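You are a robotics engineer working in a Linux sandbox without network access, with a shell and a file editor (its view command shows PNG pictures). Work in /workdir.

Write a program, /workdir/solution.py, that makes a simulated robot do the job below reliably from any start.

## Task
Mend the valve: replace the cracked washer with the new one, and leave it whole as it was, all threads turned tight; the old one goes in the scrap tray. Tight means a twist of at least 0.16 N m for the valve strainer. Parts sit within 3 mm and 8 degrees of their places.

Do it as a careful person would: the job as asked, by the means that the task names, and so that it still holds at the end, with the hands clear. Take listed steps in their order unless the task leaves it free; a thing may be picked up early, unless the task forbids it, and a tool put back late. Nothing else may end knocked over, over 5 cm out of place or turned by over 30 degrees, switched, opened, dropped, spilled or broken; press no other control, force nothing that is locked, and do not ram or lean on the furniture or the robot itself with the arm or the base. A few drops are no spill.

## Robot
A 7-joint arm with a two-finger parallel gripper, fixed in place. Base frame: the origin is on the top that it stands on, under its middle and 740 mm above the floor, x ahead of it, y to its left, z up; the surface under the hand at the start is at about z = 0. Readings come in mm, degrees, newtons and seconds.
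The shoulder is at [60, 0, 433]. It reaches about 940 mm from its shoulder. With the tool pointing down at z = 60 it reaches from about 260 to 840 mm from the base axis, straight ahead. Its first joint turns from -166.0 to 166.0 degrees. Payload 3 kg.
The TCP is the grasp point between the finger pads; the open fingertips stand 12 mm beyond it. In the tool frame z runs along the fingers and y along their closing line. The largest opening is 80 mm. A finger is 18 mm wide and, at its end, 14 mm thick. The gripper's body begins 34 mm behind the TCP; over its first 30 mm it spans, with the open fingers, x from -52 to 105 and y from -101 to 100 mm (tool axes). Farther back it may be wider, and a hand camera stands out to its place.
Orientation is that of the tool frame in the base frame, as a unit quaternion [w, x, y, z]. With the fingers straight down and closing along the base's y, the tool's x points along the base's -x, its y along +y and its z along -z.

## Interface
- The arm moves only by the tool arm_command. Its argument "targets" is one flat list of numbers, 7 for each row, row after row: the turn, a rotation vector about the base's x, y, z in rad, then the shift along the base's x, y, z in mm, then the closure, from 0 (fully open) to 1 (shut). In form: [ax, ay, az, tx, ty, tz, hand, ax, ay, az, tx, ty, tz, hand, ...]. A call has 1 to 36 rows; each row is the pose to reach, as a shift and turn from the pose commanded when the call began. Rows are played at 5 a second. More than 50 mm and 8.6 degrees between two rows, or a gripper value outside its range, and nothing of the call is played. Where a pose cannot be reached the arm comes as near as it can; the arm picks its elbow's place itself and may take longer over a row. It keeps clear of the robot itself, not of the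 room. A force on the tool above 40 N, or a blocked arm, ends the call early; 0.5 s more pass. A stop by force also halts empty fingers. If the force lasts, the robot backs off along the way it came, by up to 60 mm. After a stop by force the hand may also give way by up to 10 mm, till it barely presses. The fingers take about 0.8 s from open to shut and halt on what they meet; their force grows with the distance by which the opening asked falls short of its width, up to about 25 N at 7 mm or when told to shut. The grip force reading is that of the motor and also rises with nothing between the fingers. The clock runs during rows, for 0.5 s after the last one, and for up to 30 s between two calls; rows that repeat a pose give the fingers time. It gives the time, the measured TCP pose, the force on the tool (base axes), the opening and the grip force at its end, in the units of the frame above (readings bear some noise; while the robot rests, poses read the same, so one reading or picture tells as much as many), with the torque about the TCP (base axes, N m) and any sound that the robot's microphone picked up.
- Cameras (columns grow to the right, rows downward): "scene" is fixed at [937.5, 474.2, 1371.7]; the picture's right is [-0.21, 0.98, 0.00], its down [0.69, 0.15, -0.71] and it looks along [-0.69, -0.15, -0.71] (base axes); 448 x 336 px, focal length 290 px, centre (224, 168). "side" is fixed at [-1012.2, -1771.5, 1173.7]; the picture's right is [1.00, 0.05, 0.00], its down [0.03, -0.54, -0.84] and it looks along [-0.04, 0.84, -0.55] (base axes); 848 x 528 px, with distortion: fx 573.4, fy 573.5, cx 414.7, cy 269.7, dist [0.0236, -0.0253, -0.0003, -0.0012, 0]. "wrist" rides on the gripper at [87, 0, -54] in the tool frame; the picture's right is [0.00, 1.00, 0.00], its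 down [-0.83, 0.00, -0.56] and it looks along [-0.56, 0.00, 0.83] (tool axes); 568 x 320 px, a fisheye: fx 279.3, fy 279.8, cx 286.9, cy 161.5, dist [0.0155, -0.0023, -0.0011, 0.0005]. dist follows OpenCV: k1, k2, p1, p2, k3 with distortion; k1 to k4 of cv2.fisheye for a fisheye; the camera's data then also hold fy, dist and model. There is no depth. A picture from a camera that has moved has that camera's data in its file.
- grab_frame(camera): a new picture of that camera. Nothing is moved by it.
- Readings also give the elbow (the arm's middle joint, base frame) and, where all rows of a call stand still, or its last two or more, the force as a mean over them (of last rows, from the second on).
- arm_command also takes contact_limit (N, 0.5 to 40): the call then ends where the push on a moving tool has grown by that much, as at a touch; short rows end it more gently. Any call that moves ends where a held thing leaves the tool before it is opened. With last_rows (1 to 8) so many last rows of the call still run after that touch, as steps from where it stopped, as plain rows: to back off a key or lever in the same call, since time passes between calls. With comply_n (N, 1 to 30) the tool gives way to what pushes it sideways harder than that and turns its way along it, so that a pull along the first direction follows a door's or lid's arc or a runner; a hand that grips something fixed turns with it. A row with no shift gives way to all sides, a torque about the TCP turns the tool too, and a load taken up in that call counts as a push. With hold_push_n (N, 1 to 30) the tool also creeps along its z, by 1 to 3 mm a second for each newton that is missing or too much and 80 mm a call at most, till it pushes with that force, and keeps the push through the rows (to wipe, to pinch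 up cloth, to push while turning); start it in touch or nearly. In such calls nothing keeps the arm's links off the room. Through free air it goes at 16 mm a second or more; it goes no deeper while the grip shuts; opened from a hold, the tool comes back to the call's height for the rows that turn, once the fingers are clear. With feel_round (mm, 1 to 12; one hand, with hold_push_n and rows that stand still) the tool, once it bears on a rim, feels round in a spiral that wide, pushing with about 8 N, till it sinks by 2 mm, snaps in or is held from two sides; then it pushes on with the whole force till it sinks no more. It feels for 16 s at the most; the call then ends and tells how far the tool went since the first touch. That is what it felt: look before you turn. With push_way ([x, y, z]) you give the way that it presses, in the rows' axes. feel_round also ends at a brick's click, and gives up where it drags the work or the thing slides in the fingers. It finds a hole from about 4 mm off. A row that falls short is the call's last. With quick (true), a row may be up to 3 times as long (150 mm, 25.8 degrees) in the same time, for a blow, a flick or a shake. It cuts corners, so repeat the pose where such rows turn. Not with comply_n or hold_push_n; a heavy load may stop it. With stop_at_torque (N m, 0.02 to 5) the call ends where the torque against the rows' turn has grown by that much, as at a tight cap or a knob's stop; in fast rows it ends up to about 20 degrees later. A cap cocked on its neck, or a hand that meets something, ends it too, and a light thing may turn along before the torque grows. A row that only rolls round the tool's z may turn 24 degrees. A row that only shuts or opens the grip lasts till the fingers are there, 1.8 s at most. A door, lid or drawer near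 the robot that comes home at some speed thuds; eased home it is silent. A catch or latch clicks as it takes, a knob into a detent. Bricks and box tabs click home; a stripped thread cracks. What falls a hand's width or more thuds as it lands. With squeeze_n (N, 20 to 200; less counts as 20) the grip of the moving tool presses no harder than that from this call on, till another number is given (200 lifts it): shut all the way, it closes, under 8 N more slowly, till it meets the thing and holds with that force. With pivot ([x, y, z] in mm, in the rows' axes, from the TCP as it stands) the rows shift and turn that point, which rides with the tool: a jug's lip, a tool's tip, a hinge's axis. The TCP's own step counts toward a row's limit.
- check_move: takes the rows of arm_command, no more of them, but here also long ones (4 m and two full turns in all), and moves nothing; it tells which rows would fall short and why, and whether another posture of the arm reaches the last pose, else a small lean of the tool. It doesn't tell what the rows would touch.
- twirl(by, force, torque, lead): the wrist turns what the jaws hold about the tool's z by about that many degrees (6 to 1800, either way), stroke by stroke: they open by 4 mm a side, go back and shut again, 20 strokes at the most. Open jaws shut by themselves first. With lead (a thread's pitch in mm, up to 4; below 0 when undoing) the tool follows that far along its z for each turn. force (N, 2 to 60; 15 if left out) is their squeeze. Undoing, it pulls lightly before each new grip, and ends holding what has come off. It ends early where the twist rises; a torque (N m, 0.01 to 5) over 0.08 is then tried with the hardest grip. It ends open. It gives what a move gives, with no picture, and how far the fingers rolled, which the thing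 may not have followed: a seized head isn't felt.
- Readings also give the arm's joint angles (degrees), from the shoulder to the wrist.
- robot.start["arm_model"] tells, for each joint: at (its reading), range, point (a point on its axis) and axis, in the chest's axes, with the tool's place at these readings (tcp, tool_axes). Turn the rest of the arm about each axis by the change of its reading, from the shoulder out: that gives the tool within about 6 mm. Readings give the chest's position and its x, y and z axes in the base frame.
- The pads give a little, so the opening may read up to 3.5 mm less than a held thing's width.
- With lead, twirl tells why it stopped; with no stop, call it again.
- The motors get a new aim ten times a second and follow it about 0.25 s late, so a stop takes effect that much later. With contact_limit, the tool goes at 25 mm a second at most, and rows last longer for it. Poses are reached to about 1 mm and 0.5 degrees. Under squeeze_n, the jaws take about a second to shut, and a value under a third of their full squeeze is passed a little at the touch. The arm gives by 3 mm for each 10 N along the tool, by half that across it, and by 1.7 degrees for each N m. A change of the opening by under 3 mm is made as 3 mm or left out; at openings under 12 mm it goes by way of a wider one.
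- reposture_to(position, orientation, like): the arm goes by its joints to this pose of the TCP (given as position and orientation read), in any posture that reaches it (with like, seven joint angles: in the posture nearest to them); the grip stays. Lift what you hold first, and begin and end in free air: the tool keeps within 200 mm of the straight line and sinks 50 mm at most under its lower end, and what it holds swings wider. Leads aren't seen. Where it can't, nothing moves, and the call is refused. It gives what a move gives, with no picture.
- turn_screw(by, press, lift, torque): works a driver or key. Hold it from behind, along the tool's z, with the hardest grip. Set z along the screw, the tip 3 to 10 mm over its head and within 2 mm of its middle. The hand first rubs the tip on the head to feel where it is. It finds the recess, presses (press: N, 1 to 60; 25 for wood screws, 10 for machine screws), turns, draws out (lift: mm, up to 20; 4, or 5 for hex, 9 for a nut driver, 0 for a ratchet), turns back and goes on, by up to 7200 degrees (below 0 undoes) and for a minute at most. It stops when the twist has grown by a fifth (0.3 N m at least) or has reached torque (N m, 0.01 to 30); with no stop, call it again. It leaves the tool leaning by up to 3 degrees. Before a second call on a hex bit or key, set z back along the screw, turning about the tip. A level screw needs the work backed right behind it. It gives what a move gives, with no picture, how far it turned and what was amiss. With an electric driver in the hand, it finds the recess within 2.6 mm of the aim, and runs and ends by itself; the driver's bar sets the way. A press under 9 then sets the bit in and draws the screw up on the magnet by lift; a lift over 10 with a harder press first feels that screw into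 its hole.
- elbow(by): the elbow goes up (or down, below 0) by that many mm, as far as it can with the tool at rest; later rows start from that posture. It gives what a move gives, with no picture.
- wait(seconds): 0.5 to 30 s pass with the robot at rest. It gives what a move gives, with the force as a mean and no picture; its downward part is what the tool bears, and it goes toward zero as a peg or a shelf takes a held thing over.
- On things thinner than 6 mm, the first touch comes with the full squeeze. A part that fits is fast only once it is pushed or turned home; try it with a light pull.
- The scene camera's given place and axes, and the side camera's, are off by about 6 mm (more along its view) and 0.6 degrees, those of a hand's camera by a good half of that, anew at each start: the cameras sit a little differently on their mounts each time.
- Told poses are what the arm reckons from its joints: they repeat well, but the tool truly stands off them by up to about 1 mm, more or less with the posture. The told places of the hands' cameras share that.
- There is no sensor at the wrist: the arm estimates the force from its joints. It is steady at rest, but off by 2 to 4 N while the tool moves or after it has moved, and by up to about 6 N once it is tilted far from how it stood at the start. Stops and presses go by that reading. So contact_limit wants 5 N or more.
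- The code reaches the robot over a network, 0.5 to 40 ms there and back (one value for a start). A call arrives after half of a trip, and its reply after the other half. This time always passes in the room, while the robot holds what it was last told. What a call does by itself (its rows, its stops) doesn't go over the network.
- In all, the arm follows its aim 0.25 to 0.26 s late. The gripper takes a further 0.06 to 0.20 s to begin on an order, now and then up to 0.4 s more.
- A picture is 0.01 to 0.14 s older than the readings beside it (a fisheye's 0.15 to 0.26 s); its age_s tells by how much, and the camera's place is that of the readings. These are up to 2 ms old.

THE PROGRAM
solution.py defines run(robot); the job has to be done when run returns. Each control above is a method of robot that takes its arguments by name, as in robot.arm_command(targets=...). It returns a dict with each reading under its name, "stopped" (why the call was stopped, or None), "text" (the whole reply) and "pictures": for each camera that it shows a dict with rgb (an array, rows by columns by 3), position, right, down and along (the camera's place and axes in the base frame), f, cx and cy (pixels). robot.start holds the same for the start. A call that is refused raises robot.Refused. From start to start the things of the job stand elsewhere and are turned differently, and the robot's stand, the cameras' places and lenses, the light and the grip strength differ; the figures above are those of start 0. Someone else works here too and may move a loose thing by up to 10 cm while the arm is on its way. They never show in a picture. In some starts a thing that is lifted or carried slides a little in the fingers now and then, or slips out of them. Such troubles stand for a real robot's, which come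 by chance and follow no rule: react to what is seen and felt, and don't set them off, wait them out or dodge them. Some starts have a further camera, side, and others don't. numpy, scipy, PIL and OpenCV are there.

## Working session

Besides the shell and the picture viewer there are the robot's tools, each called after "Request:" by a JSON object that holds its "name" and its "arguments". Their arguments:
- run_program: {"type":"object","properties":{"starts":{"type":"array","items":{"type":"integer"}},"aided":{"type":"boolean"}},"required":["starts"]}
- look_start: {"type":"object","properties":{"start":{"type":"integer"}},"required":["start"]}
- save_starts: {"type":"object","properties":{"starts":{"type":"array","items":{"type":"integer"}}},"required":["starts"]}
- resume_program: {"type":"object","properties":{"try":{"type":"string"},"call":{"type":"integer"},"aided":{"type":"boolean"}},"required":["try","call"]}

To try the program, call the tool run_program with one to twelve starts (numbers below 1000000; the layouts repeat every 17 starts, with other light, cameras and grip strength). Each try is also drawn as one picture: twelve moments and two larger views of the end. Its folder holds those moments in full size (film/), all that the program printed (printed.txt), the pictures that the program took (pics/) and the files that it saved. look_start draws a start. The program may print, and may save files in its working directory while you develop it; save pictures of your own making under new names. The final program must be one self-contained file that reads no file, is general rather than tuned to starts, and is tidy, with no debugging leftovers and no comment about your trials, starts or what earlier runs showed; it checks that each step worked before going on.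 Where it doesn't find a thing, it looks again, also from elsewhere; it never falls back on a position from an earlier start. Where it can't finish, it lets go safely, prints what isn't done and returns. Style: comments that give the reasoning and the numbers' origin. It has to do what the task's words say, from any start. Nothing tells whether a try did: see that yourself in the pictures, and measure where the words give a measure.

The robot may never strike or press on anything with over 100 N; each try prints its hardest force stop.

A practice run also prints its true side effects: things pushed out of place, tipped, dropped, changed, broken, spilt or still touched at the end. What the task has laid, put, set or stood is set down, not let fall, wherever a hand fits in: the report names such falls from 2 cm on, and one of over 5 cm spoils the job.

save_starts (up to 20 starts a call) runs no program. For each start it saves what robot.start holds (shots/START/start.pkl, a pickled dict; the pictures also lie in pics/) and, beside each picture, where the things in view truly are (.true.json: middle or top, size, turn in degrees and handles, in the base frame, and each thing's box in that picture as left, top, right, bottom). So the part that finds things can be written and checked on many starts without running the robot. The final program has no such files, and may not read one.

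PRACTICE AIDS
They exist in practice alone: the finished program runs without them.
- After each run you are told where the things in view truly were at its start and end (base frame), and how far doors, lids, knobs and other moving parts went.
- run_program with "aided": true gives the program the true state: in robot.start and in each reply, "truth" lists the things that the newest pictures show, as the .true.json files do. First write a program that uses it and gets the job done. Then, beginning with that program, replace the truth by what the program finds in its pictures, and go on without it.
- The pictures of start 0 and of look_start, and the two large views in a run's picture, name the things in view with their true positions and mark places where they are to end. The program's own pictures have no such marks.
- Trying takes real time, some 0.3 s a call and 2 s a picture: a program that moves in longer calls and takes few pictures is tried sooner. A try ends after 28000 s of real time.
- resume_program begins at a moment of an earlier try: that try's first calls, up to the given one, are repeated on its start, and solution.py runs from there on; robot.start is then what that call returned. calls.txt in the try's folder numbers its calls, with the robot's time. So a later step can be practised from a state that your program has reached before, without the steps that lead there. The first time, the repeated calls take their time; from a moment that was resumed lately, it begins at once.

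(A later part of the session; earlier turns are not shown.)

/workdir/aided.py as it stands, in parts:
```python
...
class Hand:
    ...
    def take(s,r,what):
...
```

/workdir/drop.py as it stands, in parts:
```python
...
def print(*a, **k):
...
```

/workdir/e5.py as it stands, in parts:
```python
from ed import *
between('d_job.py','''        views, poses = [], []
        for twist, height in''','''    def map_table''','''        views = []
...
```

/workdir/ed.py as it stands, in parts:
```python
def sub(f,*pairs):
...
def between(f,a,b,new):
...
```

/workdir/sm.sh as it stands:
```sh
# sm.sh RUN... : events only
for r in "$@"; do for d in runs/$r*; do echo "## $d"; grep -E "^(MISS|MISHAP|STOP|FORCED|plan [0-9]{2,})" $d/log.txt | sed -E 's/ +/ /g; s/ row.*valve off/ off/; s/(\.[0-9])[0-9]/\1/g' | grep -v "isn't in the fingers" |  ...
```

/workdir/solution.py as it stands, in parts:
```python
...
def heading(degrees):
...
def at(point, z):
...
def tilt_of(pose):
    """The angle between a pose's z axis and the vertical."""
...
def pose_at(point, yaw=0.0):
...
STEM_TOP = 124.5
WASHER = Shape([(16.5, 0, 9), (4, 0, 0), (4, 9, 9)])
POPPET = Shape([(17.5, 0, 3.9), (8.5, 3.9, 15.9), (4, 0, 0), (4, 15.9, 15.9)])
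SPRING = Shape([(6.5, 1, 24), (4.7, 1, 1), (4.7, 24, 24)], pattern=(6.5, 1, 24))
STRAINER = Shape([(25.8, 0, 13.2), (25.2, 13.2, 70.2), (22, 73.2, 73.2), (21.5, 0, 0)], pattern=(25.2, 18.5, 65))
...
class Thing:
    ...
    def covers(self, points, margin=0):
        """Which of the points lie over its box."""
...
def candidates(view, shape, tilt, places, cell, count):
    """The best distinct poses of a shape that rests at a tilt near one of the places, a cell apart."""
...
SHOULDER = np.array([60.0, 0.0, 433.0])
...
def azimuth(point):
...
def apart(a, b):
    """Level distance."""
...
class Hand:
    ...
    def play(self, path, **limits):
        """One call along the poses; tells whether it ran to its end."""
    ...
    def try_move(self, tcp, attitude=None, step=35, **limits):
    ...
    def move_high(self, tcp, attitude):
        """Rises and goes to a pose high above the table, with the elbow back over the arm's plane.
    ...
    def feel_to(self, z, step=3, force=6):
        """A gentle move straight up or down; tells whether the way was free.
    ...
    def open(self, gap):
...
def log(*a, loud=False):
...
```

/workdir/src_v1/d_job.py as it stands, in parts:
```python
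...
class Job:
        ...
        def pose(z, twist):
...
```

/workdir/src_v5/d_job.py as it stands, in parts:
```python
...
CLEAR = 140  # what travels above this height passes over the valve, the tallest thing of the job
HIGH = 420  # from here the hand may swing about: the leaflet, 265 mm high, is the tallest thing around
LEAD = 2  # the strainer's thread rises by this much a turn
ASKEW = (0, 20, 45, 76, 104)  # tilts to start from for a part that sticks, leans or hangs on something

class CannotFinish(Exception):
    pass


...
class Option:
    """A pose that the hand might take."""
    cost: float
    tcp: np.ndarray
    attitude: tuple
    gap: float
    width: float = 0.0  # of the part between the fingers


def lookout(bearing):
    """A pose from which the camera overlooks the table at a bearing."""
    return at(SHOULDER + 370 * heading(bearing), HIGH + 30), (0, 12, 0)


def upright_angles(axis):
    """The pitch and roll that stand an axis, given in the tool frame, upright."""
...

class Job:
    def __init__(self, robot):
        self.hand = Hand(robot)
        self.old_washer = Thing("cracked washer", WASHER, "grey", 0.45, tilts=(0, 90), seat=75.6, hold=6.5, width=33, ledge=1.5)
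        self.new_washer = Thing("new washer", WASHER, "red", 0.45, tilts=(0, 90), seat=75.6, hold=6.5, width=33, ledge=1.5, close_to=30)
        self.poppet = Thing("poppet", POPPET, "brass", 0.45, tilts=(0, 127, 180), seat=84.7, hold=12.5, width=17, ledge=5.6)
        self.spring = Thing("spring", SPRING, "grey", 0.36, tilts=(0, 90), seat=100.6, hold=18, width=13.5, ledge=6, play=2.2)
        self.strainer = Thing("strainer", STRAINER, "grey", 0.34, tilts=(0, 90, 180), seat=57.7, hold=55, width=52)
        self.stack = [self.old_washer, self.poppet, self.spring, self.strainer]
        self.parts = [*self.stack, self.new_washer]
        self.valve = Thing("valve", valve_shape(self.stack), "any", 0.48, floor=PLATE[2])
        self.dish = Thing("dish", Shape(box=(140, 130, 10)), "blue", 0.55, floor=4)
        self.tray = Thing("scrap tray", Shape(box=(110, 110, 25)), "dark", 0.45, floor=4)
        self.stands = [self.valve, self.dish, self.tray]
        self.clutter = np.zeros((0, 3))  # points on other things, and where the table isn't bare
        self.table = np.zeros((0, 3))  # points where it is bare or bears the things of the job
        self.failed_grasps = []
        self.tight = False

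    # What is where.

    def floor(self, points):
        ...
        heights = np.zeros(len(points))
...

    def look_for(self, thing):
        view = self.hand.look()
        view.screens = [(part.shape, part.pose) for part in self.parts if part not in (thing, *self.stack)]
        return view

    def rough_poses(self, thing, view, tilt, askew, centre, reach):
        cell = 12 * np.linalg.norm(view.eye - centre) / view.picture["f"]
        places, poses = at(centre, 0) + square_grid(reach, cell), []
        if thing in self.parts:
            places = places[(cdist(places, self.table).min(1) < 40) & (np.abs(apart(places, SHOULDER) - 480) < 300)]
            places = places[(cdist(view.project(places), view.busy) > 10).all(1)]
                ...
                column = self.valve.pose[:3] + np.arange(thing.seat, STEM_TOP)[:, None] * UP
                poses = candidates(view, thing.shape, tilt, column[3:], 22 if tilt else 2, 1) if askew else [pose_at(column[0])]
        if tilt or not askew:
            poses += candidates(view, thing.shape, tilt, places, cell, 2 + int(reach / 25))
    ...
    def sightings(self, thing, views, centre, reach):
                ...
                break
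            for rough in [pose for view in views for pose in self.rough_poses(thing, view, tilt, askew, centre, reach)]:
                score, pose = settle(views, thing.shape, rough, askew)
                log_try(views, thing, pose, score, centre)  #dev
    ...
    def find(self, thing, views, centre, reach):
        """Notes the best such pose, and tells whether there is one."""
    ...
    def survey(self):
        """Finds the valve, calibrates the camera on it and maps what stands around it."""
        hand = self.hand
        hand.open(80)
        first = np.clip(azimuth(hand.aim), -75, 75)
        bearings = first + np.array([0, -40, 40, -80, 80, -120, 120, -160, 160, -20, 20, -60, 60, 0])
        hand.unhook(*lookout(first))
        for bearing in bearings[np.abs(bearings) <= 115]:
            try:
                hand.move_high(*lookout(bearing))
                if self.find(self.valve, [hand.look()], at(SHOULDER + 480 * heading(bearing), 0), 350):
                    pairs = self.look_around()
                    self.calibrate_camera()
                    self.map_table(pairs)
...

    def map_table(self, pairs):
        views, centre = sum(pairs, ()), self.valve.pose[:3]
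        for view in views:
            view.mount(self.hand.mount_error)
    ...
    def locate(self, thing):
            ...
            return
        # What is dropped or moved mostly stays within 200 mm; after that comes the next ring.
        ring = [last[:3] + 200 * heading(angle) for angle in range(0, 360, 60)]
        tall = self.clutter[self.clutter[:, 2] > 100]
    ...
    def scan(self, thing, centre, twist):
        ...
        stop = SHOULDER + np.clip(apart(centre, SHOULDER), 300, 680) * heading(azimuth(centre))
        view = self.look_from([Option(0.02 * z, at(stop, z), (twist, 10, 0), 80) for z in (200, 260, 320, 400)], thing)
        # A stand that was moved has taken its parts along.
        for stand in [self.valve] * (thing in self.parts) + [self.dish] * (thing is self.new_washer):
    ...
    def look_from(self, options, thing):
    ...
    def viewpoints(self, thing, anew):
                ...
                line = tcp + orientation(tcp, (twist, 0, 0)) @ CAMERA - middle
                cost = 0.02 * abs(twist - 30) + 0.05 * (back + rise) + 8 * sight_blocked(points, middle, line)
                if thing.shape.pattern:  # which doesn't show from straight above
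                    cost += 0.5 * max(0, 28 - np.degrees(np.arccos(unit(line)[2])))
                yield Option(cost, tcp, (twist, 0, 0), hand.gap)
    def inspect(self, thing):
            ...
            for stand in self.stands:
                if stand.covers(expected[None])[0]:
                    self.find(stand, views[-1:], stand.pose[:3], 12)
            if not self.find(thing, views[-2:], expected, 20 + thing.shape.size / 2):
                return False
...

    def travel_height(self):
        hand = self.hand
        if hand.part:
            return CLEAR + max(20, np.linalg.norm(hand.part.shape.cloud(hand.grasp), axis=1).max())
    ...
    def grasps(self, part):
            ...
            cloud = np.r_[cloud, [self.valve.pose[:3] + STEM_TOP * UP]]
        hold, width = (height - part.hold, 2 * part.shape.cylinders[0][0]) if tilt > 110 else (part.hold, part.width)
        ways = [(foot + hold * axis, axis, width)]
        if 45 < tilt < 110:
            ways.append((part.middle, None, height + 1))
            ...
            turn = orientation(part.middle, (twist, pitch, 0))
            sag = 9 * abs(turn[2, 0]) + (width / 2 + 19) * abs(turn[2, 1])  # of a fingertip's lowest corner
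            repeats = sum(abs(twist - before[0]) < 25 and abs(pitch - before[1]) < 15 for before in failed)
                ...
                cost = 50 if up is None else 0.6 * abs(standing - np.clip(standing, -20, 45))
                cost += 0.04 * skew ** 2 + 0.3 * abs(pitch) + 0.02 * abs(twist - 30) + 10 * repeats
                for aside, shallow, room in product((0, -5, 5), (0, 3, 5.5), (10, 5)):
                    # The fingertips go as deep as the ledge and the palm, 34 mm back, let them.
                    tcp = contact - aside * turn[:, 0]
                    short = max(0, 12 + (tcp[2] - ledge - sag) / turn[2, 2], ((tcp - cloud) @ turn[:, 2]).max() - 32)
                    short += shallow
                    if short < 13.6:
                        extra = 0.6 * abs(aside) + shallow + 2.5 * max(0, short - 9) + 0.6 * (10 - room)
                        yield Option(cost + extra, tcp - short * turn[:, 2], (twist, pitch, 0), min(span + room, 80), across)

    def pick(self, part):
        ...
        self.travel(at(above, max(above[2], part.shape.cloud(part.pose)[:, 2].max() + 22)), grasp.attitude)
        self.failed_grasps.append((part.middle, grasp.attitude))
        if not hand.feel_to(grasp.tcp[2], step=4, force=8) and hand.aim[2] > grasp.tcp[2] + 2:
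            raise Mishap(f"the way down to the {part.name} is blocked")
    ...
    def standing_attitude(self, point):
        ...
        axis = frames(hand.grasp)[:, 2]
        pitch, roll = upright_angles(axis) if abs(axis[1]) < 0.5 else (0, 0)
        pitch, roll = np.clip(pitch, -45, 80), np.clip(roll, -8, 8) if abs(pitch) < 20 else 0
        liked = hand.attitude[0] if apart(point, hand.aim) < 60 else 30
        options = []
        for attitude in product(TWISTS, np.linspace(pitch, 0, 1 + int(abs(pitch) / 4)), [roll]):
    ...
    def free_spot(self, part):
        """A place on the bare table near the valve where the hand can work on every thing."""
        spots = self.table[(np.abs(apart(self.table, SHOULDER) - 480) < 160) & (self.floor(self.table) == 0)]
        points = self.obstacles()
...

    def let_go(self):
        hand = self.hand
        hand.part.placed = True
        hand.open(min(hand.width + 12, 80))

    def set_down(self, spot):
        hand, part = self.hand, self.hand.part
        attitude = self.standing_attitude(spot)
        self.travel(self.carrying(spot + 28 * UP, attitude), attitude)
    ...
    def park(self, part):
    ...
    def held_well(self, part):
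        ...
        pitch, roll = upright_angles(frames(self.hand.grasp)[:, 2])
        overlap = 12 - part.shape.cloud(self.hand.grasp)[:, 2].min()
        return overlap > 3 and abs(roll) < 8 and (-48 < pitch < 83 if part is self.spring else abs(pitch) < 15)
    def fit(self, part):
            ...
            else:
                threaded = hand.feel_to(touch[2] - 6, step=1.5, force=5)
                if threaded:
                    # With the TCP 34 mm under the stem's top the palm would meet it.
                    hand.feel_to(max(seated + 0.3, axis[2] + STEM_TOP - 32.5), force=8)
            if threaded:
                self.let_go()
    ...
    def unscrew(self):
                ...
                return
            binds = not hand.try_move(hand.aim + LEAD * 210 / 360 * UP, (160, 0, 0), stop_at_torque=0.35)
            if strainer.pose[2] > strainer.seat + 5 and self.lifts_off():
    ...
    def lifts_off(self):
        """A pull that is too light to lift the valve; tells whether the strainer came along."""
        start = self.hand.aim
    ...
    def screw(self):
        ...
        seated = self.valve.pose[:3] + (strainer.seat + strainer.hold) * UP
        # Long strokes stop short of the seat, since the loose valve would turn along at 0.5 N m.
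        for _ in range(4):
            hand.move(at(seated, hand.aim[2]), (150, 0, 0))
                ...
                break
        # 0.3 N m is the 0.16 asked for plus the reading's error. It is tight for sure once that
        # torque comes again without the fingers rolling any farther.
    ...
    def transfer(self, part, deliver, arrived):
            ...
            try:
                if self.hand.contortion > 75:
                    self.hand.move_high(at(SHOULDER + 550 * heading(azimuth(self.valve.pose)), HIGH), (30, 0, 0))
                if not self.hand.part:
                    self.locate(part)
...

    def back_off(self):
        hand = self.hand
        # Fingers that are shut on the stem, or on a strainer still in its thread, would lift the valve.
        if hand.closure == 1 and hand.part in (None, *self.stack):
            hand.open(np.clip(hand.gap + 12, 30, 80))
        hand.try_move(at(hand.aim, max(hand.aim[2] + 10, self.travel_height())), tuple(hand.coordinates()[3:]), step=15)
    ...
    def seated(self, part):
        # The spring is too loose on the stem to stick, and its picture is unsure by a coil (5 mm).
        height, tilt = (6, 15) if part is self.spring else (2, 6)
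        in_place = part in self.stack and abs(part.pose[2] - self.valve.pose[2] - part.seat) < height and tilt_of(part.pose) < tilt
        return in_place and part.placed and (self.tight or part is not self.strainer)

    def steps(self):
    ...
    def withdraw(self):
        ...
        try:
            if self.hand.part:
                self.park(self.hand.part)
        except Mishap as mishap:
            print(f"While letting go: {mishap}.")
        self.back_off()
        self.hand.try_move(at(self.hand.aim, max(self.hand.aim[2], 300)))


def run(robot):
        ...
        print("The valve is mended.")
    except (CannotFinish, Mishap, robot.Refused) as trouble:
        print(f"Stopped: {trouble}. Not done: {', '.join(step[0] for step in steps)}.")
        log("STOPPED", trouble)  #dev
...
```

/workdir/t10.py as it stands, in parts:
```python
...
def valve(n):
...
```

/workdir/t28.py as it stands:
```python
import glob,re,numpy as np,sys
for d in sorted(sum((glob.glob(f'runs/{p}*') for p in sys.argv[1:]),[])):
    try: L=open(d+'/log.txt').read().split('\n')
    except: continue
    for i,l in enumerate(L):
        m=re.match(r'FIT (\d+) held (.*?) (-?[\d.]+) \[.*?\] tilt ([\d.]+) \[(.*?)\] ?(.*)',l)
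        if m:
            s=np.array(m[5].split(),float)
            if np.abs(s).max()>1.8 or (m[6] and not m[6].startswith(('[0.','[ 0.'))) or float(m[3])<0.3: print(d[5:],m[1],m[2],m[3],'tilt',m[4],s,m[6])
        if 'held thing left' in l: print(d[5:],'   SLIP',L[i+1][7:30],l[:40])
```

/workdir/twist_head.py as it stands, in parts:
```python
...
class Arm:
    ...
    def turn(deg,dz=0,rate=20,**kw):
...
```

```bash
cd /workdir && cat > e7.py <<'E'
from ed import *
D='d_job.py'
sub(D,'''class CannotFinish(Exception):
    pass
''','''class CannotFinish(Exception):
    """Looking again and trying again haven't helped."""
''',
'''    """A pose that the hand might take."""
''','''    """A pose that the hand might take. Its cost is on the scale of crowding: 12 is as bad as a near miss."""
''',
'''def lookout(bearing):
    """A pose from which the camera overlooks the table at a bearing."""
''','''def lookout(bearing):
    """A pose from which the camera, which looks 34 degrees ahead, overlooks the arm's reach at a bearing."""
''',
'''LEAD = 2  #''','''MID_REACH = 480  # from the shoulder: half way between the least and the greatest reach at the table
LEAD = 2  #''')
between(D,'class Job:','''        self.stack = [self.old''','''class Job:
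    """Knows where the things are, and brings each part to its place."""

    def __init__(self, robot):
        self.hand = Hand(robot)
        self.old_washer = Thing("cracked washer", WASHER, "grey", 0.45, tilts=(0, 90),
                                seat=SEAT, hold=6.5, width=33, ledge=1.5)
        # A full grip would squash the new washer's hole out of round, leaving it a third of its play.
        self.new_washer = replace(self.old_washer, name="new washer", tint="red", close_to=30)
        self.poppet = Thing("poppet", POPPET, "brass", 0.45, tilts=(0, 127, 180),
                            seat=84.7, hold=12.5, width=17, ledge=5.6)
        self.spring = Thing("spring", SPRING, "grey", 0.36, tilts=(0, 90),
                            seat=100.6, hold=18, width=13.5, ledge=6, play=2.2)
        self.strainer = Thing("strainer", STRAINER, "grey", 0.34, tilts=(0, 90, 180),
                              seat=57.7, hold=55, width=52)
''')
sub(D,'''self.poppet, self.spring, self.strainer]
        self.parts''','''self.poppet, self.spring, self.strainer]  # the parts that are on the valve
        self.parts''',
'''        self.failed_grasps = []
''','''        self.failed_grasps = []  # the part's middle and the hand's attitude for each
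''',
'''    def look_for(self, thing):
''','''    def look_for(self, thing):
        """A picture in which the loose parts count as hiding the thing."""
''',
'''        cell = 12 * np.linalg.norm(view.eye - centre) / view.picture["f"]
''','''        """The likeliest poses within reach of a point, from a search in cells of 12 px."""
        cell = 12 * np.linalg.norm(view.eye - centre) / view.picture["f"]
''',
'''(np.abs(apart(places, SHOULDER) - 480) < 300)]''','''(apart(places, SHOULDER) > 180)]
            places = places[apart(places, SHOULDER) < 780]  # XX''',
'''                poses = candidates(view, thing.shape, tilt, column[3:], 22 if tilt else 2, 1) if askew else [pose_at(column[0])]
''','''                sway = 22 if tilt else 2
                poses = candidates(view, thing.shape, tilt, column[3:], sway, 1) if askew else [pose_at(column[0])]
''')
sub(D,'''            places = places[(cdist(places, self.table).min(1) < 40) & (apart(places, SHOULDER) > 180)]
            places = places[apart(places, SHOULDER) < 780]  # XX''','''            reachable = np.abs(apart(places, SHOULDER) - MID_REACH) < 300
            places = places[reachable & (cdist(places, self.table).min(1) < 40)]''',
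'''                break
            for rough in''','''                break  # it clearly rests in one of the plain ways
            for rough in''',
'''        hand.open(80)
''','''        hand.open(FULL_GAP)
''',
'''        first = np.clip(azimuth(hand.aim), -75, 75)
''','''        # It looks ahead of the hand first, then to either side, with views that overlap by half.
        first = np.clip(azimuth(hand.aim), -75, 75)
''',
'SHOULDER + 480 * heading(bearing)','SHOULDER + MID_REACH * heading(bearing)',
'''    def map_table(self, pairs):
''','''    def map_table(self, pairs):
        """Finds the dish, the tray, the bare table and whatever else stands on it."""
''',
'''        # What is dropped or moved mostly stays within 200 mm; after that comes the next ring.
''','''        # A scan covers 200 mm, twice as far as a thing gets moved. It is made from several sides,
        # since the valve hides some of the table, and round a ring, since a part may roll.
''',
'''        view = self.look_from([Option(0.02 * z, at(stop, z), (twist, 10, 0), 80) for z in (200, 260, 320, 400)], thing)
''','''        options = [Option(0.02 * z, at(stop, z), (twist, 10, 0), FULL_GAP) for z in (200, 260, 320, 400)]
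        view = self.look_from(options, thing)
''',
'0.02 * abs(twist - 30) + 0.05','0.02 * abs(twist - EASY_TWIST) + 0.05',
'''                if thing.shape.pattern:  # which doesn't show from straight above
''','''                if thing.shape.pattern:  # holes and coils close up when seen from nearly straight above
''',
'''                if stand.covers(expected[None])[0]:
                    self.find(stand, views[-1:], stand.pose[:3], 12)
''','''                if stand.covers(expected[None])[0] and not self.find(stand, views[-1:], stand.pose[:3], 12):
                    self.find(stand, views[-1:], stand.pose[:3], 110)  # it may have been moved by up to 10 cm
''',
'''    def travel_height(self):
''','''    def travel_height(self):
        """The TCP's height at which the fingertips and the held part pass over the valve."""
''',
'''        hold, width = (height - part.hold, 2 * part.shape.cylinders[0][0]) if tilt > 110 else (part.hold, part.width)
        ways = [(foot + hold * axis, axis, width)]
''','''        # A part that stands on its head is taken by its foot.
        hold, width = (height - part.hold, 2 * part.shape.cylinders[0][0]) if tilt > 110 else (part.hold, part.width)
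        ways = [(foot + hold * axis, axis, width)]  # where the pads press, the end to come up, the width between them
''',
'''            sag = 9 * abs''','''            sag = HALF_FINGER * abs''',
'''0.02 * abs(twist - 30) + 10 * repeats''','''0.02 * abs(twist - EASY_TWIST) + 10 * repeats''',
'''                    # The fingertips go as deep as the ledge and the palm, 34 mm back, let them.
                    tcp = contact - aside * turn[:, 0]
                    short = max(0, 12 + (tcp[2] - ledge - sag) / turn[2, 2], ((tcp - cloud) @ turn[:, 2]).max() - 32)
                    short += shallow
                    if short < 13.6:
                        extra = 0.6 * abs(aside) + shallow + 2.5 * max(0, short - 9) + 0.6 * (10 - room)
                        yield Option(cost + extra, tcp - short * turn[:, 2], (twist, pitch, 0), min(span + room, 80), across)
''','''                    # The fingertips go as deep as the ledge and the palm let them, and have to reach the part.
                    tcp = contact - aside * turn[:, 0]
                    short = shallow + max(0, FINGERTIP + (tcp[2] - ledge - sag) / turn[2, 2],
                                          ((tcp - cloud) @ turn[:, 2]).max() + 2 - PALM)
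                    if short < FINGERTIP + 1.6:
                        extra = 0.6 * abs(aside) + shallow + 2.5 * max(0, short - 9) + 0.6 * (10 - room)
                        yield Option(cost + extra, tcp - short * turn[:, 2], (twist, pitch, 0),
                                     min(span + room, FULL_GAP), across)
''',
'''                for aside, shallow, room in''','''                # Where it is cramped, the grip may be off the pads' middle, shallow or less open.
                for aside, shallow, room in''',
'''        self.failed_grasps.append((part.middle, grasp.attitude))
''','''        self.failed_grasps.append((part.middle, grasp.attitude))  # until the part is in the fingers
''',
'''        pitch, roll = upright_angles(axis) if abs(axis[1]) < 0.5 else (0, 0)
''','''        pitch, roll = upright_angles(axis) if abs(axis[1]) < 0.5 else (0, 0)  # a part held by its ends is laid down
''',
'''< 60 else 30
''','''< 60 else EASY_TWIST
''',
'''apart(self.table, SHOULDER) - 480) < 160)''','''apart(self.table, SHOULDER) - MID_REACH) < 160)''',
'''    def let_go(self):
''','''    def let_go(self):
        """Opens by 6 mm a side only, which fits into the tray and between other things."""
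''',
'''min(hand.width + 12, 80)''','''min(hand.width + 12, FULL_GAP)''',
'''    def set_down(self, spot):
''','''    def set_down(self, spot):
        """Lowers the held part till it stands on a spot, after a look at how it sits in the fingers."""
''',
'''overlap = 12 - part''','''overlap = FINGERTIP - part''',
'''                threaded = hand.feel_to(touch[2] - 6, step=1.5, force=5)
                if threaded:
                    # With the TCP 34 mm under the stem's top the palm would meet it.
                    hand.feel_to(max(seated + 0.3, axis[2] + STEM_TOP - 32.5), force=8)
''','''                # Slowly over the stem's tip, with the least force that the arm can tell.
                threaded = hand.feel_to(touch[2] - 6, step=1.5, force=5)
                if threaded:
                    # Down to the seat, or till the palm nearly meets the stem, which guides it the rest of the way.
                    hand.feel_to(max(seated + 0.3, axis[2] + STEM_TOP + 1.5 - PALM), force=8)
''',
'''            binds = not hand.try_move(''','''            # The hand rises with the thread, and stops before the 0.5 N m at which the valve turns along.
            binds = not hand.try_move(''',
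'''        """A pull that is too light to lift the valve; tells''','''        """A pull that is too light to lift the valve's 22 N; tells''',
'''        # Long strokes stop short of the seat, since the loose valve would turn along at 0.5 N m.
''','''        # Four long strokes end 200 degrees short of the seat, where they would drag the loose valve round.
''',
'''        # 0.3 N m is the 0.16 asked for plus the reading's error.''','''        # 0.3 N m is the 0.16 asked for plus the reading's error.''',
'''                if self.hand.contortion > 75:
                    self.hand.move_high(at(SHOULDER + 550 * heading(azimuth(self.valve.pose)), HIGH), (30, 0, 0))
''','''                if self.hand.contortion > 75:  # leaning grasps wind the arm up
                    overhead = at(SHOULDER + 550 * heading(azimuth(self.valve.pose)), HIGH)
                    self.hand.move_high(overhead, (EASY_TWIST, 0, 0))
''',
'''    def back_off(self):
''','''    def back_off(self):
        """Rises straight up from wherever a step broke off."""
''',
'''np.clip(hand.gap + 12, 30, 80)''','''np.clip(hand.gap + 12, 30, FULL_GAP)''',
'''        # The spring is too loose on the stem to stick, and its picture is unsure by a coil (5 mm).
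        height, tilt = (6, 15) if part is self.spring else (2, 6)
        in_place = part in self.stack and abs(part.pose[2] - self.valve.pose[2] - part.seat) < height and tilt_of(part.pose) < tilt
        return in_place and part.placed and (self.tight or part is not self.strainer)
''','''        # The task allows 3 mm and 8 degrees, of which the pictures' error takes some. The spring is
        # too loose on the stem to stick, and its picture is unsure by a coil (5 mm).
        height, tilt = (6, 15) if part is self.spring else (2, 6)
        in_place = abs(part.pose[2] - self.valve.pose[2] - part.seat) < height and tilt_of(part.pose) < tilt
        return part in self.stack and in_place and part.placed and (self.tight or part is not self.strainer)
''',
'''        try:
            if self.hand.part:
                self.park(self.hand.part)
        except Mishap as mishap:
            print(f"While letting go: {mishap}.")
        self.back_off()
        self.hand.try_move(at(self.hand.aim, max(self.hand.aim[2], 300)))
''','''        hand = self.hand
        for _ in range(3):
            try:
                self.back_off()
                if hand.part:
                    self.park(hand.part)
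                hand.try_move(at(hand.aim, max(hand.aim[2], 2 * CLEAR)))
                return
            except (Mishap, hand.robot.Refused) as trouble:
                print(f"While letting go: {trouble}.")
''',
'''    except (CannotFinish, Mishap, robot.Refused) as trouble:
''','''    except Exception as trouble:  # whatever stops the job, the hand still has to let go safely
        import traceback; log(traceback.format_exc())  #dev
''')
E
python e7.py; awk 'length>120 && !/#dev/ {print FILENAME": "FNR": "length}' src/[a-d]*.py; python build.py final; python -m pyflakes solution.py 2>&1 | head; python build.py dev; sed -n '/def rough_poses/,/def likeness_needed/p' src/d_job.py
```

```text
1441 lines
python3.13: No module named pyflakes
1497 lines
    def rough_poses(self, thing, view, tilt, askew, centre, reach):
        """The likeliest poses within reach of a point, from a search in cells of 12 px."""
        cell = 12 * np.linalg.norm(view.eye - centre) / view.picture["f"]
        places, poses = at(centre, 0) + square_grid(reach, cell), []
        if thing in self.parts:
            reachable = np.abs(apart(places, SHOULDER) - MID_REACH) < 300
            places = places[reachable & (cdist(places, self.table).min(1) < 40)]
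            places = places[(cdist(view.project(places), view.busy) > 10).all(1)]
            places[:, 2] = self.floor(places)
            if apart(self.valve.pose, centre) < reach and tilt < 90:
                # It may be on its seat, or have stuck anywhere up the stem.
                column = self.valve.pose[:3] + np.arange(thing.seat, STEM_TOP)[:, None] * UP
                sway = 22 if tilt else 2
                poses = candidates(view, thing.shape, tilt, column[3:], sway, 1) if askew else [pose_at(column[0])]
        if tilt or not askew:
            poses += candidates(view, thing.shape, tilt, places, cell, 2 + int(reach / 25))
        if thing in self.stands and thing.pose is not None:  # most likely it hasn't turned
            poses += [np.r_[pose[:3], thing.pose[3:]] for pose in poses[:1]]
        return poses

    def likeness_needed(self, thing, pose):
```

Request:
{"name": "run_program", "arguments": {"starts": [117,106,119,120,121,122,123,124,125,126]}}

```text
start 117: the program ran to its end; ended at 733 s after 377 calls; force stops 0; side effects: none; picture: runs/038_start117/film.png
truly, at the start (base frame, mm): foot valve middle [423.0, 252.0, 63.0], turned 19.0 degrees; new washer middle [252.0, 213.0, 9.0], turned -94.0 degrees; valve strainer middle [423.0, 252.0, 95.0], turned 19.0 degrees; scrap tray inside top [598.0, 210.0, 4.0], turned 4.0 degrees; foot valve leaflet middle [373.0, 485.0, 133.0], turned -9.0 degrees; yellow fish t-shirt middle [22.0, 426.0, 32.0], its own corners (two of the hem, then the upper outer ends) [[31.0, 408.0, 21.0], [37.0, 429.0, 1.0], [-38.0, 445.0, 1.0], [127.0, 450.0, 8.0]], the middle of its top edge [26.0, 488.0, 1.0], 19% lying open; valve parts dish middle [252.0, 213.0, 5.0], turned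 -4.0 degrees
truly, at the end (base frame, mm): foot valve middle [423.0, 252.0, 63.0], turned 15.0 degrees; new washer middle [422.0, 252.0, 80.0], turned -126.0 degrees; valve strainer middle [423.0, 252.0, 95.0], turned 122.0 degrees; cracked washer middle [598.0, 211.0, 9.0], turned 7.0 degrees; scrap tray inside top [598.0, 210.0, 4.0], turned 4.0 degrees; foot valve leaflet middle [373.0, 485.0, 133.0], turned -9.0 degrees; scrap tray middle [598.0, 210.0, 13.0], turned 4.0 degrees; valve parts dish middle [252.0, 213.0, 5.0], turned -4.0 degrees
Trying again: the strainer isn't in the fingers.
The valve is mended.

start 106: the program ran to its end; ended at 546 s after 323 calls; force stops 0; side effects: none; picture: runs/038_start106/film.png
truly, at the start (base frame, mm): foot valve middle [481.0, 181.0, 63.0], turned -30.0 degrees; new washer middle [294.0, 235.0, 9.0], turned -112.0 degrees; valve strainer middle [481.0, 181.0, 95.0], turned -30.0 degrees; scrap tray inside top [650.0, 266.0, 4.0], turned -22.0 degrees; valve parts dish middle [294.0, 235.0, 5.0], turned -22.0 degrees; foot valve leaflet middle [472.0, 479.0, 133.0], turned 2.0 degrees
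truly, at the end (base frame, mm): foot valve middle [481.0, 181.0, 63.0], turned -31.0 degrees; new washer middle [480.0, 180.0, 80.0], turned -172.0 degrees; valve strainer middle [481.0, 181.0, 95.0], turned 20.0 degrees; cracked washer middle [650.0, 267.0, 9.0], turned -28.0 degrees; scrap tray inside top [650.0, 266.0, 4.0], turned -22.0 degrees; scrap tray middle [650.0, 266.0, 13.0], turned -22.0 degrees; valve parts dish middle [294.0, 235.0, 5.0], turned -22.0 degrees; foot valve leaflet middle [472.0, 479.0, 133.0], turned 2.0 degrees
truly, parts that move: pink sewing box inner wall turns from 90 (shut) to 0 (open) degrees: 0 at the start, 0 to 0 on the way, 0 at the end; pink sewing box front wall turns from 90 (shut) to 0 (open) degrees: -0 at the start, -0 to -0 on the way, -0 at the end; pink sewing box left front ear turns from 90 (shut) to 0 (open) degrees: -0 at the start, -0 to -0 on the way, -0 at the end; pink sewing box left side turns from 90 (shut) to 0 (open) degrees: 0 at the start, 0 to 0 on the way, 0 at the end; pink sewing box left back ear turns from 90 (shut) to 0 (open) degrees: 0 at the start, 0 to 0 on the way, 0 at the end; pink sewing box back wall turns from 90 (shut) to 0 (open) degrees: -0 at the start, -0 to -0 on the way, -0 at the end; pink sewing box lid turns from 90 (shut) to 0 (open) degrees: 0 at the start, 0 to 0 on the way, 0 at the end
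Trying again: the spring isn't in the fingers.
The valve is mended.

start 119: the program ran to its end; ended at 626 s after 355 calls; force stops 0; side effects: none; picture: runs/038_start119/film.png
truly, at the start (base frame, mm): foot valve middle [176.0, 492.0, 63.0], turned 13.0 degrees; new washer middle [49.0, 372.0, 9.0], turned -35.0 degrees; valve strainer middle [176.0, 492.0, 95.0], turned 13.0 degrees; scrap tray inside top [291.0, 625.0, 4.0], turned 18.0 degrees; foot valve leaflet middle [11.0, 622.0, 133.0], turned 43.0 degrees; valve parts dish middle [49.0, 372.0, 5.0], turned 55.0 degrees
truly, at the end (base frame, mm): foot valve middle [176.0, 492.0, 63.0], turned 12.0 degrees; new washer middle [176.0, 492.0, 80.0], turned -52.0 degrees; valve strainer middle [176.0, 492.0, 95.0], turned -65.0 degrees; cracked washer middle [293.0, 626.0, 9.0], turned 7.0 degrees; scrap tray inside top [291.0, 625.0, 4.0], turned 18.0 degrees; foot valve leaflet middle [11.0, 622.0, 133.0], turned 43.0 degrees; scrap tray middle [291.0, 625.0, 13.0], turned 18.0 degrees; valve parts dish middle [49.0, 372.0, 5.0], turned 55.0 degrees
truly, parts that move: pink sewing box inner wall turns from 90 (shut) to 0 (open) degrees: 0 at the start, 0 to 0 on the way, 0 at the end; pink sewing box front wall turns from 90 (shut) to 0 (open) degrees: -0 at the start, -0 to -0 on the way, -0 at the end; pink sewing box left front ear turns from 90 (shut) to 0 (open) degrees: -0 at the start, -0 to -0 on the way, -0 at the end; pink sewing box left side turns from 90 (shut) to 0 (open) degrees: 0 at the start, 0 to 0 on the way, 0 at the end; pink sewing box left back ear turns from 90 (shut) to 0 (open) degrees: 0 at the start, 0 to 0 on the way, 0 at the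 end; pink sewing box back wall turns from 90 (shut) to 0 (open) degrees: -0 at the start, -0 to -0 on the way, -0 at the end; pink sewing box lid turns from 90 (shut) to 0 (open) degrees: 0 at the start, 0 to 0 on the way, 0 at the end
Trying again: the strainer isn't in the fingers.
The valve is mended.

start 120: the program ran to its end; ended at 533 s after 316 calls; force stops 0; side effects: none; picture: runs/038_start120/film.png
truly, at the start (base frame, mm): foot valve middle [435.0, -85.0, 63.0], turned -17.0 degrees; new washer middle [266.0, -7.0, 9.0], turned -131.0 degrees; valve strainer middle [435.0, -85.0, 95.0], turned -17.0 degrees; scrap tray inside top [508.0, -242.0, 4.0], turned -32.0 degrees; foot valve leaflet middle [596.0, 101.0, 133.0], turned -30.0 degrees; yellow banana plug middle [842.0, -65.0, 45.0], turned -45.0 degrees; scrap tray middle [508.0, -242.0, 13.0], turned -32.0 degrees; blue banana plug middle [871.0, -94.0, 45.0], turned -45.0 degrees; valve parts dish middle [266.0, -7.0, 5.0], turned -41.0 degrees
truly, at the end (base frame, mm): foot valve middle [435.0, -85.0, 63.0], turned -20.0 degrees; new washer middle [435.0, -85.0, 80.0], turned -114.0 degrees; valve strainer middle [435.0, -85.0, 95.0], turned -114.0 degrees; cracked washer middle [508.0, -243.0, 9.0], turned -33.0 degrees; scrap tray inside top [508.0, -242.0, 4.0], turned -32.0 degrees; foot valve leaflet middle [596.0, 101.0, 133.0], turned -30.0 degrees; scrap tray middle [508.0, -242.0, 13.0], turned -32.0 degrees; valve parts dish middle [266.0, -7.0, 5.0], turned -41.0 degrees
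truly, parts that move: pink sewing box left front ear turns from 90 (shut) to 0 (open) degrees: -0 at the start, -0 to -0 on the way, -0 at the end; pink sewing box left side turns from 90 (shut) to 0 (open) degrees: 0 at the start, 0 to 0 on the way, 0 at the end; pink sewing box left back ear turns from 90 (shut) to 0 (open) degrees: 0 at the start, 0 to 0 on the way, 0 at the end; pink sewing box left lid wing turns from 90 (shut) to 0 (open) degrees: 0 at the start, 0 to 0 on the way, 0 at the end
Trying again: the way down to the new washer is blocked.
The valve is mended.

start 121: the program ran to its end; ended at 551 s after 313 calls; force stops 0; side effects: none; picture: runs/038_start121/film.png
truly, at the start (base frame, mm): foot valve middle [242.0, 483.0, 63.0], turned -106.0 degrees; new washer middle [142.0, 646.0, 9.0], turned 178.0 degrees; valve strainer middle [242.0, 483.0, 95.0], turned -106.0 degrees; scrap tray inside top [168.0, 320.0, 4.0], turned -83.0 degrees; scrap tray middle [168.0, 320.0, 13.0], turned -83.0 degrees; foot valve leaflet middle [437.0, 503.0, 133.0], turned -87.0 degrees; yellow banana plug middle [500.0, 208.0, 45.0], turned -90.0 degrees; blue banana plug middle [500.0, 167.0, 45.0], turned -90.0 degrees; yellow test lead middle [397.0, 106.0, 13.0]; red test lead middle [391.0, 85.0, 18.0]; red banana plug middle [500.0, 126.0, 45.0], turned -90.0 degrees
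truly, at the end (base frame, mm): foot valve middle [242.0, 483.0, 63.0], turned -107.0 degrees; new washer middle [241.0, 483.0, 80.0], turned 164.0 degrees; valve strainer middle [242.0, 483.0, 95.0], turned -57.0 degrees; cracked washer middle [167.0, 321.0, 9.0], turned -84.0 degrees; scrap tray inside top [168.0, 320.0, 4.0], turned -83.0 degrees; foot valve leaflet middle [437.0, 503.0, 133.0], turned -87.0 degrees; scrap tray middle [168.0, 320.0, 13.0], turned -83.0 degrees; valve parts dish middle [142.0, 646.0, 5.0], turned -92.0 degrees; yellow banana plug middle [500.0, 208.0, 45.0], turned -90.0 degrees
The valve is mended.

start 122: the program ran to its end; ended at 612 s after 352 calls; force stops 0; side effects: none; picture: runs/038_start122/film.png
truly, at the start (base frame, mm): foot valve middle [453.0, 155.0, 63.0], turned -150.0 degrees; new washer middle [594.0, 257.0, 9.0], turned 134.0 degrees; valve strainer middle [453.0, 155.0, 95.0], turned -150.0 degrees; scrap tray inside top [351.0, -28.0, 4.0], turned -145.0 degrees; foot valve leaflet middle [672.0, 4.0, 133.0], turned -139.0 degrees; scrap tray middle [351.0, -28.0, 13.0], turned -145.0 degrees; yellow banana plug middle [501.0, -277.0, 45.0], turned -135.0 degrees; blue banana plug middle [472.0, -306.0, 45.0], turned -135.0 degrees; red banana plug middle [443.0, -335.0, 45.0], turned -135.0 degrees; yellow test lead middle [356.0, -277.0, 13.0]; red test lead middle [337.0, -286.0, 18.0]; black banana plug middle [414.0, -364.0, 45.0], turned -135.0 degrees
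truly, at the end (base frame, mm): foot valve middle [452.0, 155.0, 63.0], turned -149.0 degrees; new washer middle [451.0, 154.0, 80.0], turned 126.0 degrees; valve strainer middle [452.0, 155.0, 95.0], turned -79.0 degrees; cracked washer middle [350.0, -28.0, 9.0], turned -176.0 degrees; scrap tray inside top [350.0, -28.0, 4.0], turned -145.0 degrees; foot valve leaflet middle [673.0, 3.0, 133.0], turned -139.0 degrees; valve parts dish middle [594.0, 257.0, 5.0], turned -136.0 degrees; scrap tray middle [350.0, -28.0, 13.0], turned -145.0 degrees
Trying again: the poppet isn't in the fingers.
454.9 MISS spring
461.1 MISS spring
The valve is mended.

start 123: the program ran to its end; ended at 496 s after 296 calls; force stops 0; side effects: none; picture: runs/038_start123/film.png
truly, at the start (base frame, mm): foot valve middle [481.0, 181.0, 63.0], turned -30.0 degrees; new washer middle [294.0, 235.0, 9.0], turned -112.0 degrees; valve strainer middle [481.0, 181.0, 95.0], turned -30.0 degrees; scrap tray inside top [650.0, 266.0, 4.0], turned -22.0 degrees; valve parts dish middle [294.0, 235.0, 5.0], turned -22.0 degrees; scrap tray middle [650.0, 266.0, 13.0], turned -22.0 degrees; foot valve leaflet middle [471.0, 480.0, 133.0], turned 2.0 degrees
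truly, at the end (base frame, mm): foot valve middle [481.0, 181.0, 63.0], turned -33.0 degrees; new washer middle [480.0, 181.0, 80.0], turned -137.0 degrees; valve strainer middle [481.0, 181.0, 95.0], turned 21.0 degrees; cracked washer middle [653.0, 268.0, 9.0], turned -29.0 degrees; scrap tray inside top [650.0, 266.0, 4.0], turned -22.0 degrees; scrap tray middle [650.0, 266.0, 13.0], turned -22.0 degrees; valve parts dish middle [294.0, 235.0, 5.0], turned -22.0 degrees; foot valve leaflet middle [471.0, 480.0, 133.0], turned 2.0 degrees
The valve is mended.

start 124: the program ran to its end; ended at 565 s after 328 calls; force stops 0; side effects: none; picture: runs/038_start124/film.png
truly, at the start (base frame, mm): foot valve middle [481.0, 214.0, 63.0], turned 18.0 degrees; new washer middle [293.0, 200.0, 9.0], turned -113.0 degrees; valve strainer middle [481.0, 214.0, 95.0], turned 18.0 degrees; scrap tray inside top [647.0, 206.0, 4.0], turned -7.0 degrees; scrap tray middle [647.0, 206.0, 13.0], turned -7.0 degrees; valve parts dish middle [293.0, 200.0, 5.0], turned -23.0 degrees
truly, at the end (base frame, mm): foot valve middle [481.0, 215.0, 63.0], turned 15.0 degrees; new washer middle [480.0, 215.0, 80.0], turned -129.0 degrees; valve strainer middle [481.0, 215.0, 95.0], turned 78.0 degrees; cracked washer middle [648.0, 207.0, 9.0], turned 10.0 degrees; scrap tray inside top [647.0, 206.0, 4.0], turned -7.0 degrees; foot valve leaflet middle [472.0, 473.0, 133.0], turned -11.0 degrees; scrap tray middle [647.0, 206.0, 13.0], turned -7.0 degrees; valve parts dish middle [293.0, 200.0, 5.0], turned -23.0 degrees
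truly, parts that move: pink sewing box left front ear turns from 90 (shut) to 0 (open) degrees: -0 at the start, -0 to -0 on the way, -0 at the end; pink sewing box left side turns from 90 (shut) to 0 (open) degrees: 0 at the start, 0 to 0 on the way, 0 at the end; pink sewing box left back ear turns from 90 (shut) to 0 (open) degrees: 0 at the start, 0 to 0 on the way, 0 at the end; pink sewing box left lid wing turns from 90 (shut) to 0 (open) degrees: 0 at the start, 0 to 0 on the way, 0 at the end
Trying again: the poppet isn't in the fingers.
The valve is mended.

start 125: the program ran to its end; ended at 508 s after 304 calls; force stops 0; side effects: none; picture: runs/038_start125/film.png
truly, at the start (base frame, mm): foot valve middle [499.0, -180.0, 63.0], turned -86.0 degrees; new washer middle [371.0, -41.0, 9.0], turned -149.0 degrees; valve strainer middle [499.0, -180.0, 95.0], turned -86.0 degrees; scrap tray inside top [596.0, -296.0, 4.0], turned -48.0 degrees; foot valve leaflet middle [656.0, -22.0, 133.0], turned -41.0 degrees; valve parts dish middle [371.0, -41.0, 5.0], turned -59.0 degrees; scrap tray middle [596.0, -296.0, 13.0], turned -48.0 degrees
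truly, at the end (base frame, mm): foot valve middle [498.0, -180.0, 63.0], turned -88.0 degrees; new washer middle [498.0, -179.0, 80.0], turned -55.0 degrees; valve strainer middle [498.0, -180.0, 95.0], turned -37.0 degrees; cracked washer middle [597.0, -295.0, 9.0], turned -93.0 degrees; scrap tray inside top [596.0, -296.0, 4.0], turned -48.0 degrees; foot valve leaflet middle [656.0, -22.0, 133.0], turned -41.0 degrees; scrap tray middle [596.0, -296.0, 13.0], turned -48.0 degrees; valve parts dish middle [371.0, -41.0, 5.0], turned -59.0 degrees
The valve is mended.

start 126: the program ran to its end; ended at 515 s after 305 calls; force stops 0; side effects: none; picture: runs/038_start126/film.png
truly, at the start (base frame, mm): foot valve middle [167.0, -444.0, 63.0], turned -78.0 degrees; new washer middle [190.0, -241.0, 9.0], turned -176.0 degrees; valve strainer middle [167.0, -444.0, 95.0], turned -78.0 degrees; scrap tray inside top [190.0, -600.0, 4.0], turned -78.0 degrees
truly, at the end (base frame, mm): foot valve middle [167.0, -444.0, 63.0], turned -80.0 degrees; new washer middle [167.0, -443.0, 80.0], turned 158.0 degrees; valve strainer middle [167.0, -444.0, 95.0], turned -62.0 degrees; cracked washer middle [191.0, -601.0, 9.0], turned -70.0 degrees; scrap tray inside top [190.0, -600.0, 4.0], turned -78.0 degrees; foot valve leaflet middle [386.0, -368.0, 133.0], turned -89.0 degrees; scrap tray middle [190.0, -600.0, 13.0], turned -78.0 degrees; valve parts dish middle [190.0, -241.0, 5.0], turned -86.0 degrees
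The valve is mended.
```

```bash
cd /workdir; cat > slip.sh <<'E'
for r in "$@"; do for d in runs/$r*; do grep -q "isn't in the fingers" $d/log.txt || continue; echo "## $d"; grep -v "^LOOK\|^plan\|^FIT" $d/log.txt | grep -B4 "isn't in the fingers" | sed -E "s/ +/ /g; s/ j \[[^]]*\]//; s/ Tz [-0-9.]*//; s/ F \[[^]]*\]//; s/(\.[0-9])[0-9]/\1/g" | cut -c1-110; done; done
E
sh slip.sh 038; sh sm.sh 038 | grep -v '##'; python t28.py 038
```

```text
## runs/038_start106
move [480.5 181.1 158. ] [30 0 0] {'contact_limit': 10}
 t 192.2 p [480.8, 180.9, 158.1] gap 13.8 38.5 
move [630.5 136.2 160. ] [20. 0.0 0. ] 
 t 193.8 p [605.9, 146.3, 160.1] gap 0.0 30.4 ['heard: thud', 'stopped in row 5: the held thing left the tool;
MISHAP the spring isn't in the fingers
## runs/038_start117
move [422.7 252.0 200.2] [160 0 0] 
 t 176.8 p [422.7, 251.8, 199.7] gap 49.9 19.5 
move [438.2 72.2 200.2] [30. -0. 0.] 
 t 178.6 p [437.0, 192.3, 199.8] gap 10.8 0.1 ['heard: thud', 'stopped in row 7: the held thing left the tool;
MISHAP the strainer isn't in the fingers
## runs/038_start119
move [251.8 328.4 74.9] [30 0 0] {'contact_limit': 10}
 t 408.4 p [251.6, 328.1, 74.6] gap 50.6 34.7 
move [251.8 328.4 200.6] [30 0 0] 
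 t 410.1 p [251.3, 327.9, 200.6] gap 24.0 0.1 ['heard: thud', 'stopped in row 4: the held thing left the tool;
MISHAP the strainer isn't in the fingers
## runs/038_start122
open 0.0
 t 301.0 p [453.3, 154.1, 103.3] gap 15.1 33.8 
move [453.3 153.9 157.6 ] [30 0 0] {'contact_limit': 10}
 t 302.8 p [451.7, 154.7, 126.2] gap 6.8 34.7 ["stopped in row 7: the force on the tool changed by as much as 
MISHAP the poppet isn't in the fingers
## runs/038_start124
open 0.0
 t 336.7 p [376.1, 93.9, 17.3] gap 16.3 23.6 
move [375.3 93.6 37.5] [0 0 0] {'contact_limit': 10}
 t 338.0 p [375.7, 93.8, 36.1] gap 0.0 18.4 ['stopped in row 5: the held thing left the tool; the commanded po
MISHAP the poppet isn't in the fingers
plan 23.5 23.5 [657.4 91.9 15.6 ] [ 10 -20 0] 24.5 0
plan 73.8 73.8 [396.2 61.4 54.9 ] [ 70 -27 0] 61.6 0
plan 59.1 59.1 [422.6 62.9 31.2] [20. 56. 0.] 63.8 0
plan 59.7 59.7 [423.4 63.6 33.0] [20. 56. 0.] 63.8 0
plan 24.4 24.4 [392.8 47.7 25.3] [ 20 -10 0] 62.1 0
plan 36.5 36.5 [229.1 381.0 25.6] [50 20 0] 62.3 0
plan 15.6 15.6 [234.2 343.0 60.6] [ 80. -45. 0.] 62.4 0
plan 15.0 15.0 [234.7 342.6 62.3] [ 80. -45. 0.] 62.4 0
MISHAP the way down to the new washer is blocked
MISS spring
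MISS spring
038_start106    SLIP the spring isn't in the    t 193.8 p [605.9, 146.3, 160.1] F [-3
038_start117    SLIP the strainer isn't in t    t 178.6 p [437.0, 192.3, 199.8] F [-1
038_start117 39 strainer 0.48 tilt 99.91 [ 1.66 -0.19  0.14] [-3.  0.]
038_start119    SLIP the strainer isn't in t    t 410.1 p [251.3, 327.9, 200.6] F [-1
038_start124    SLIP the poppet isn't in the    t 338.0 p [375.7, 93.8, 36.1] F [-0.1
038_start124 31 poppet 0.64 tilt 1.2 [-0.48 -0.14  0.48] [-3.  0.]
```

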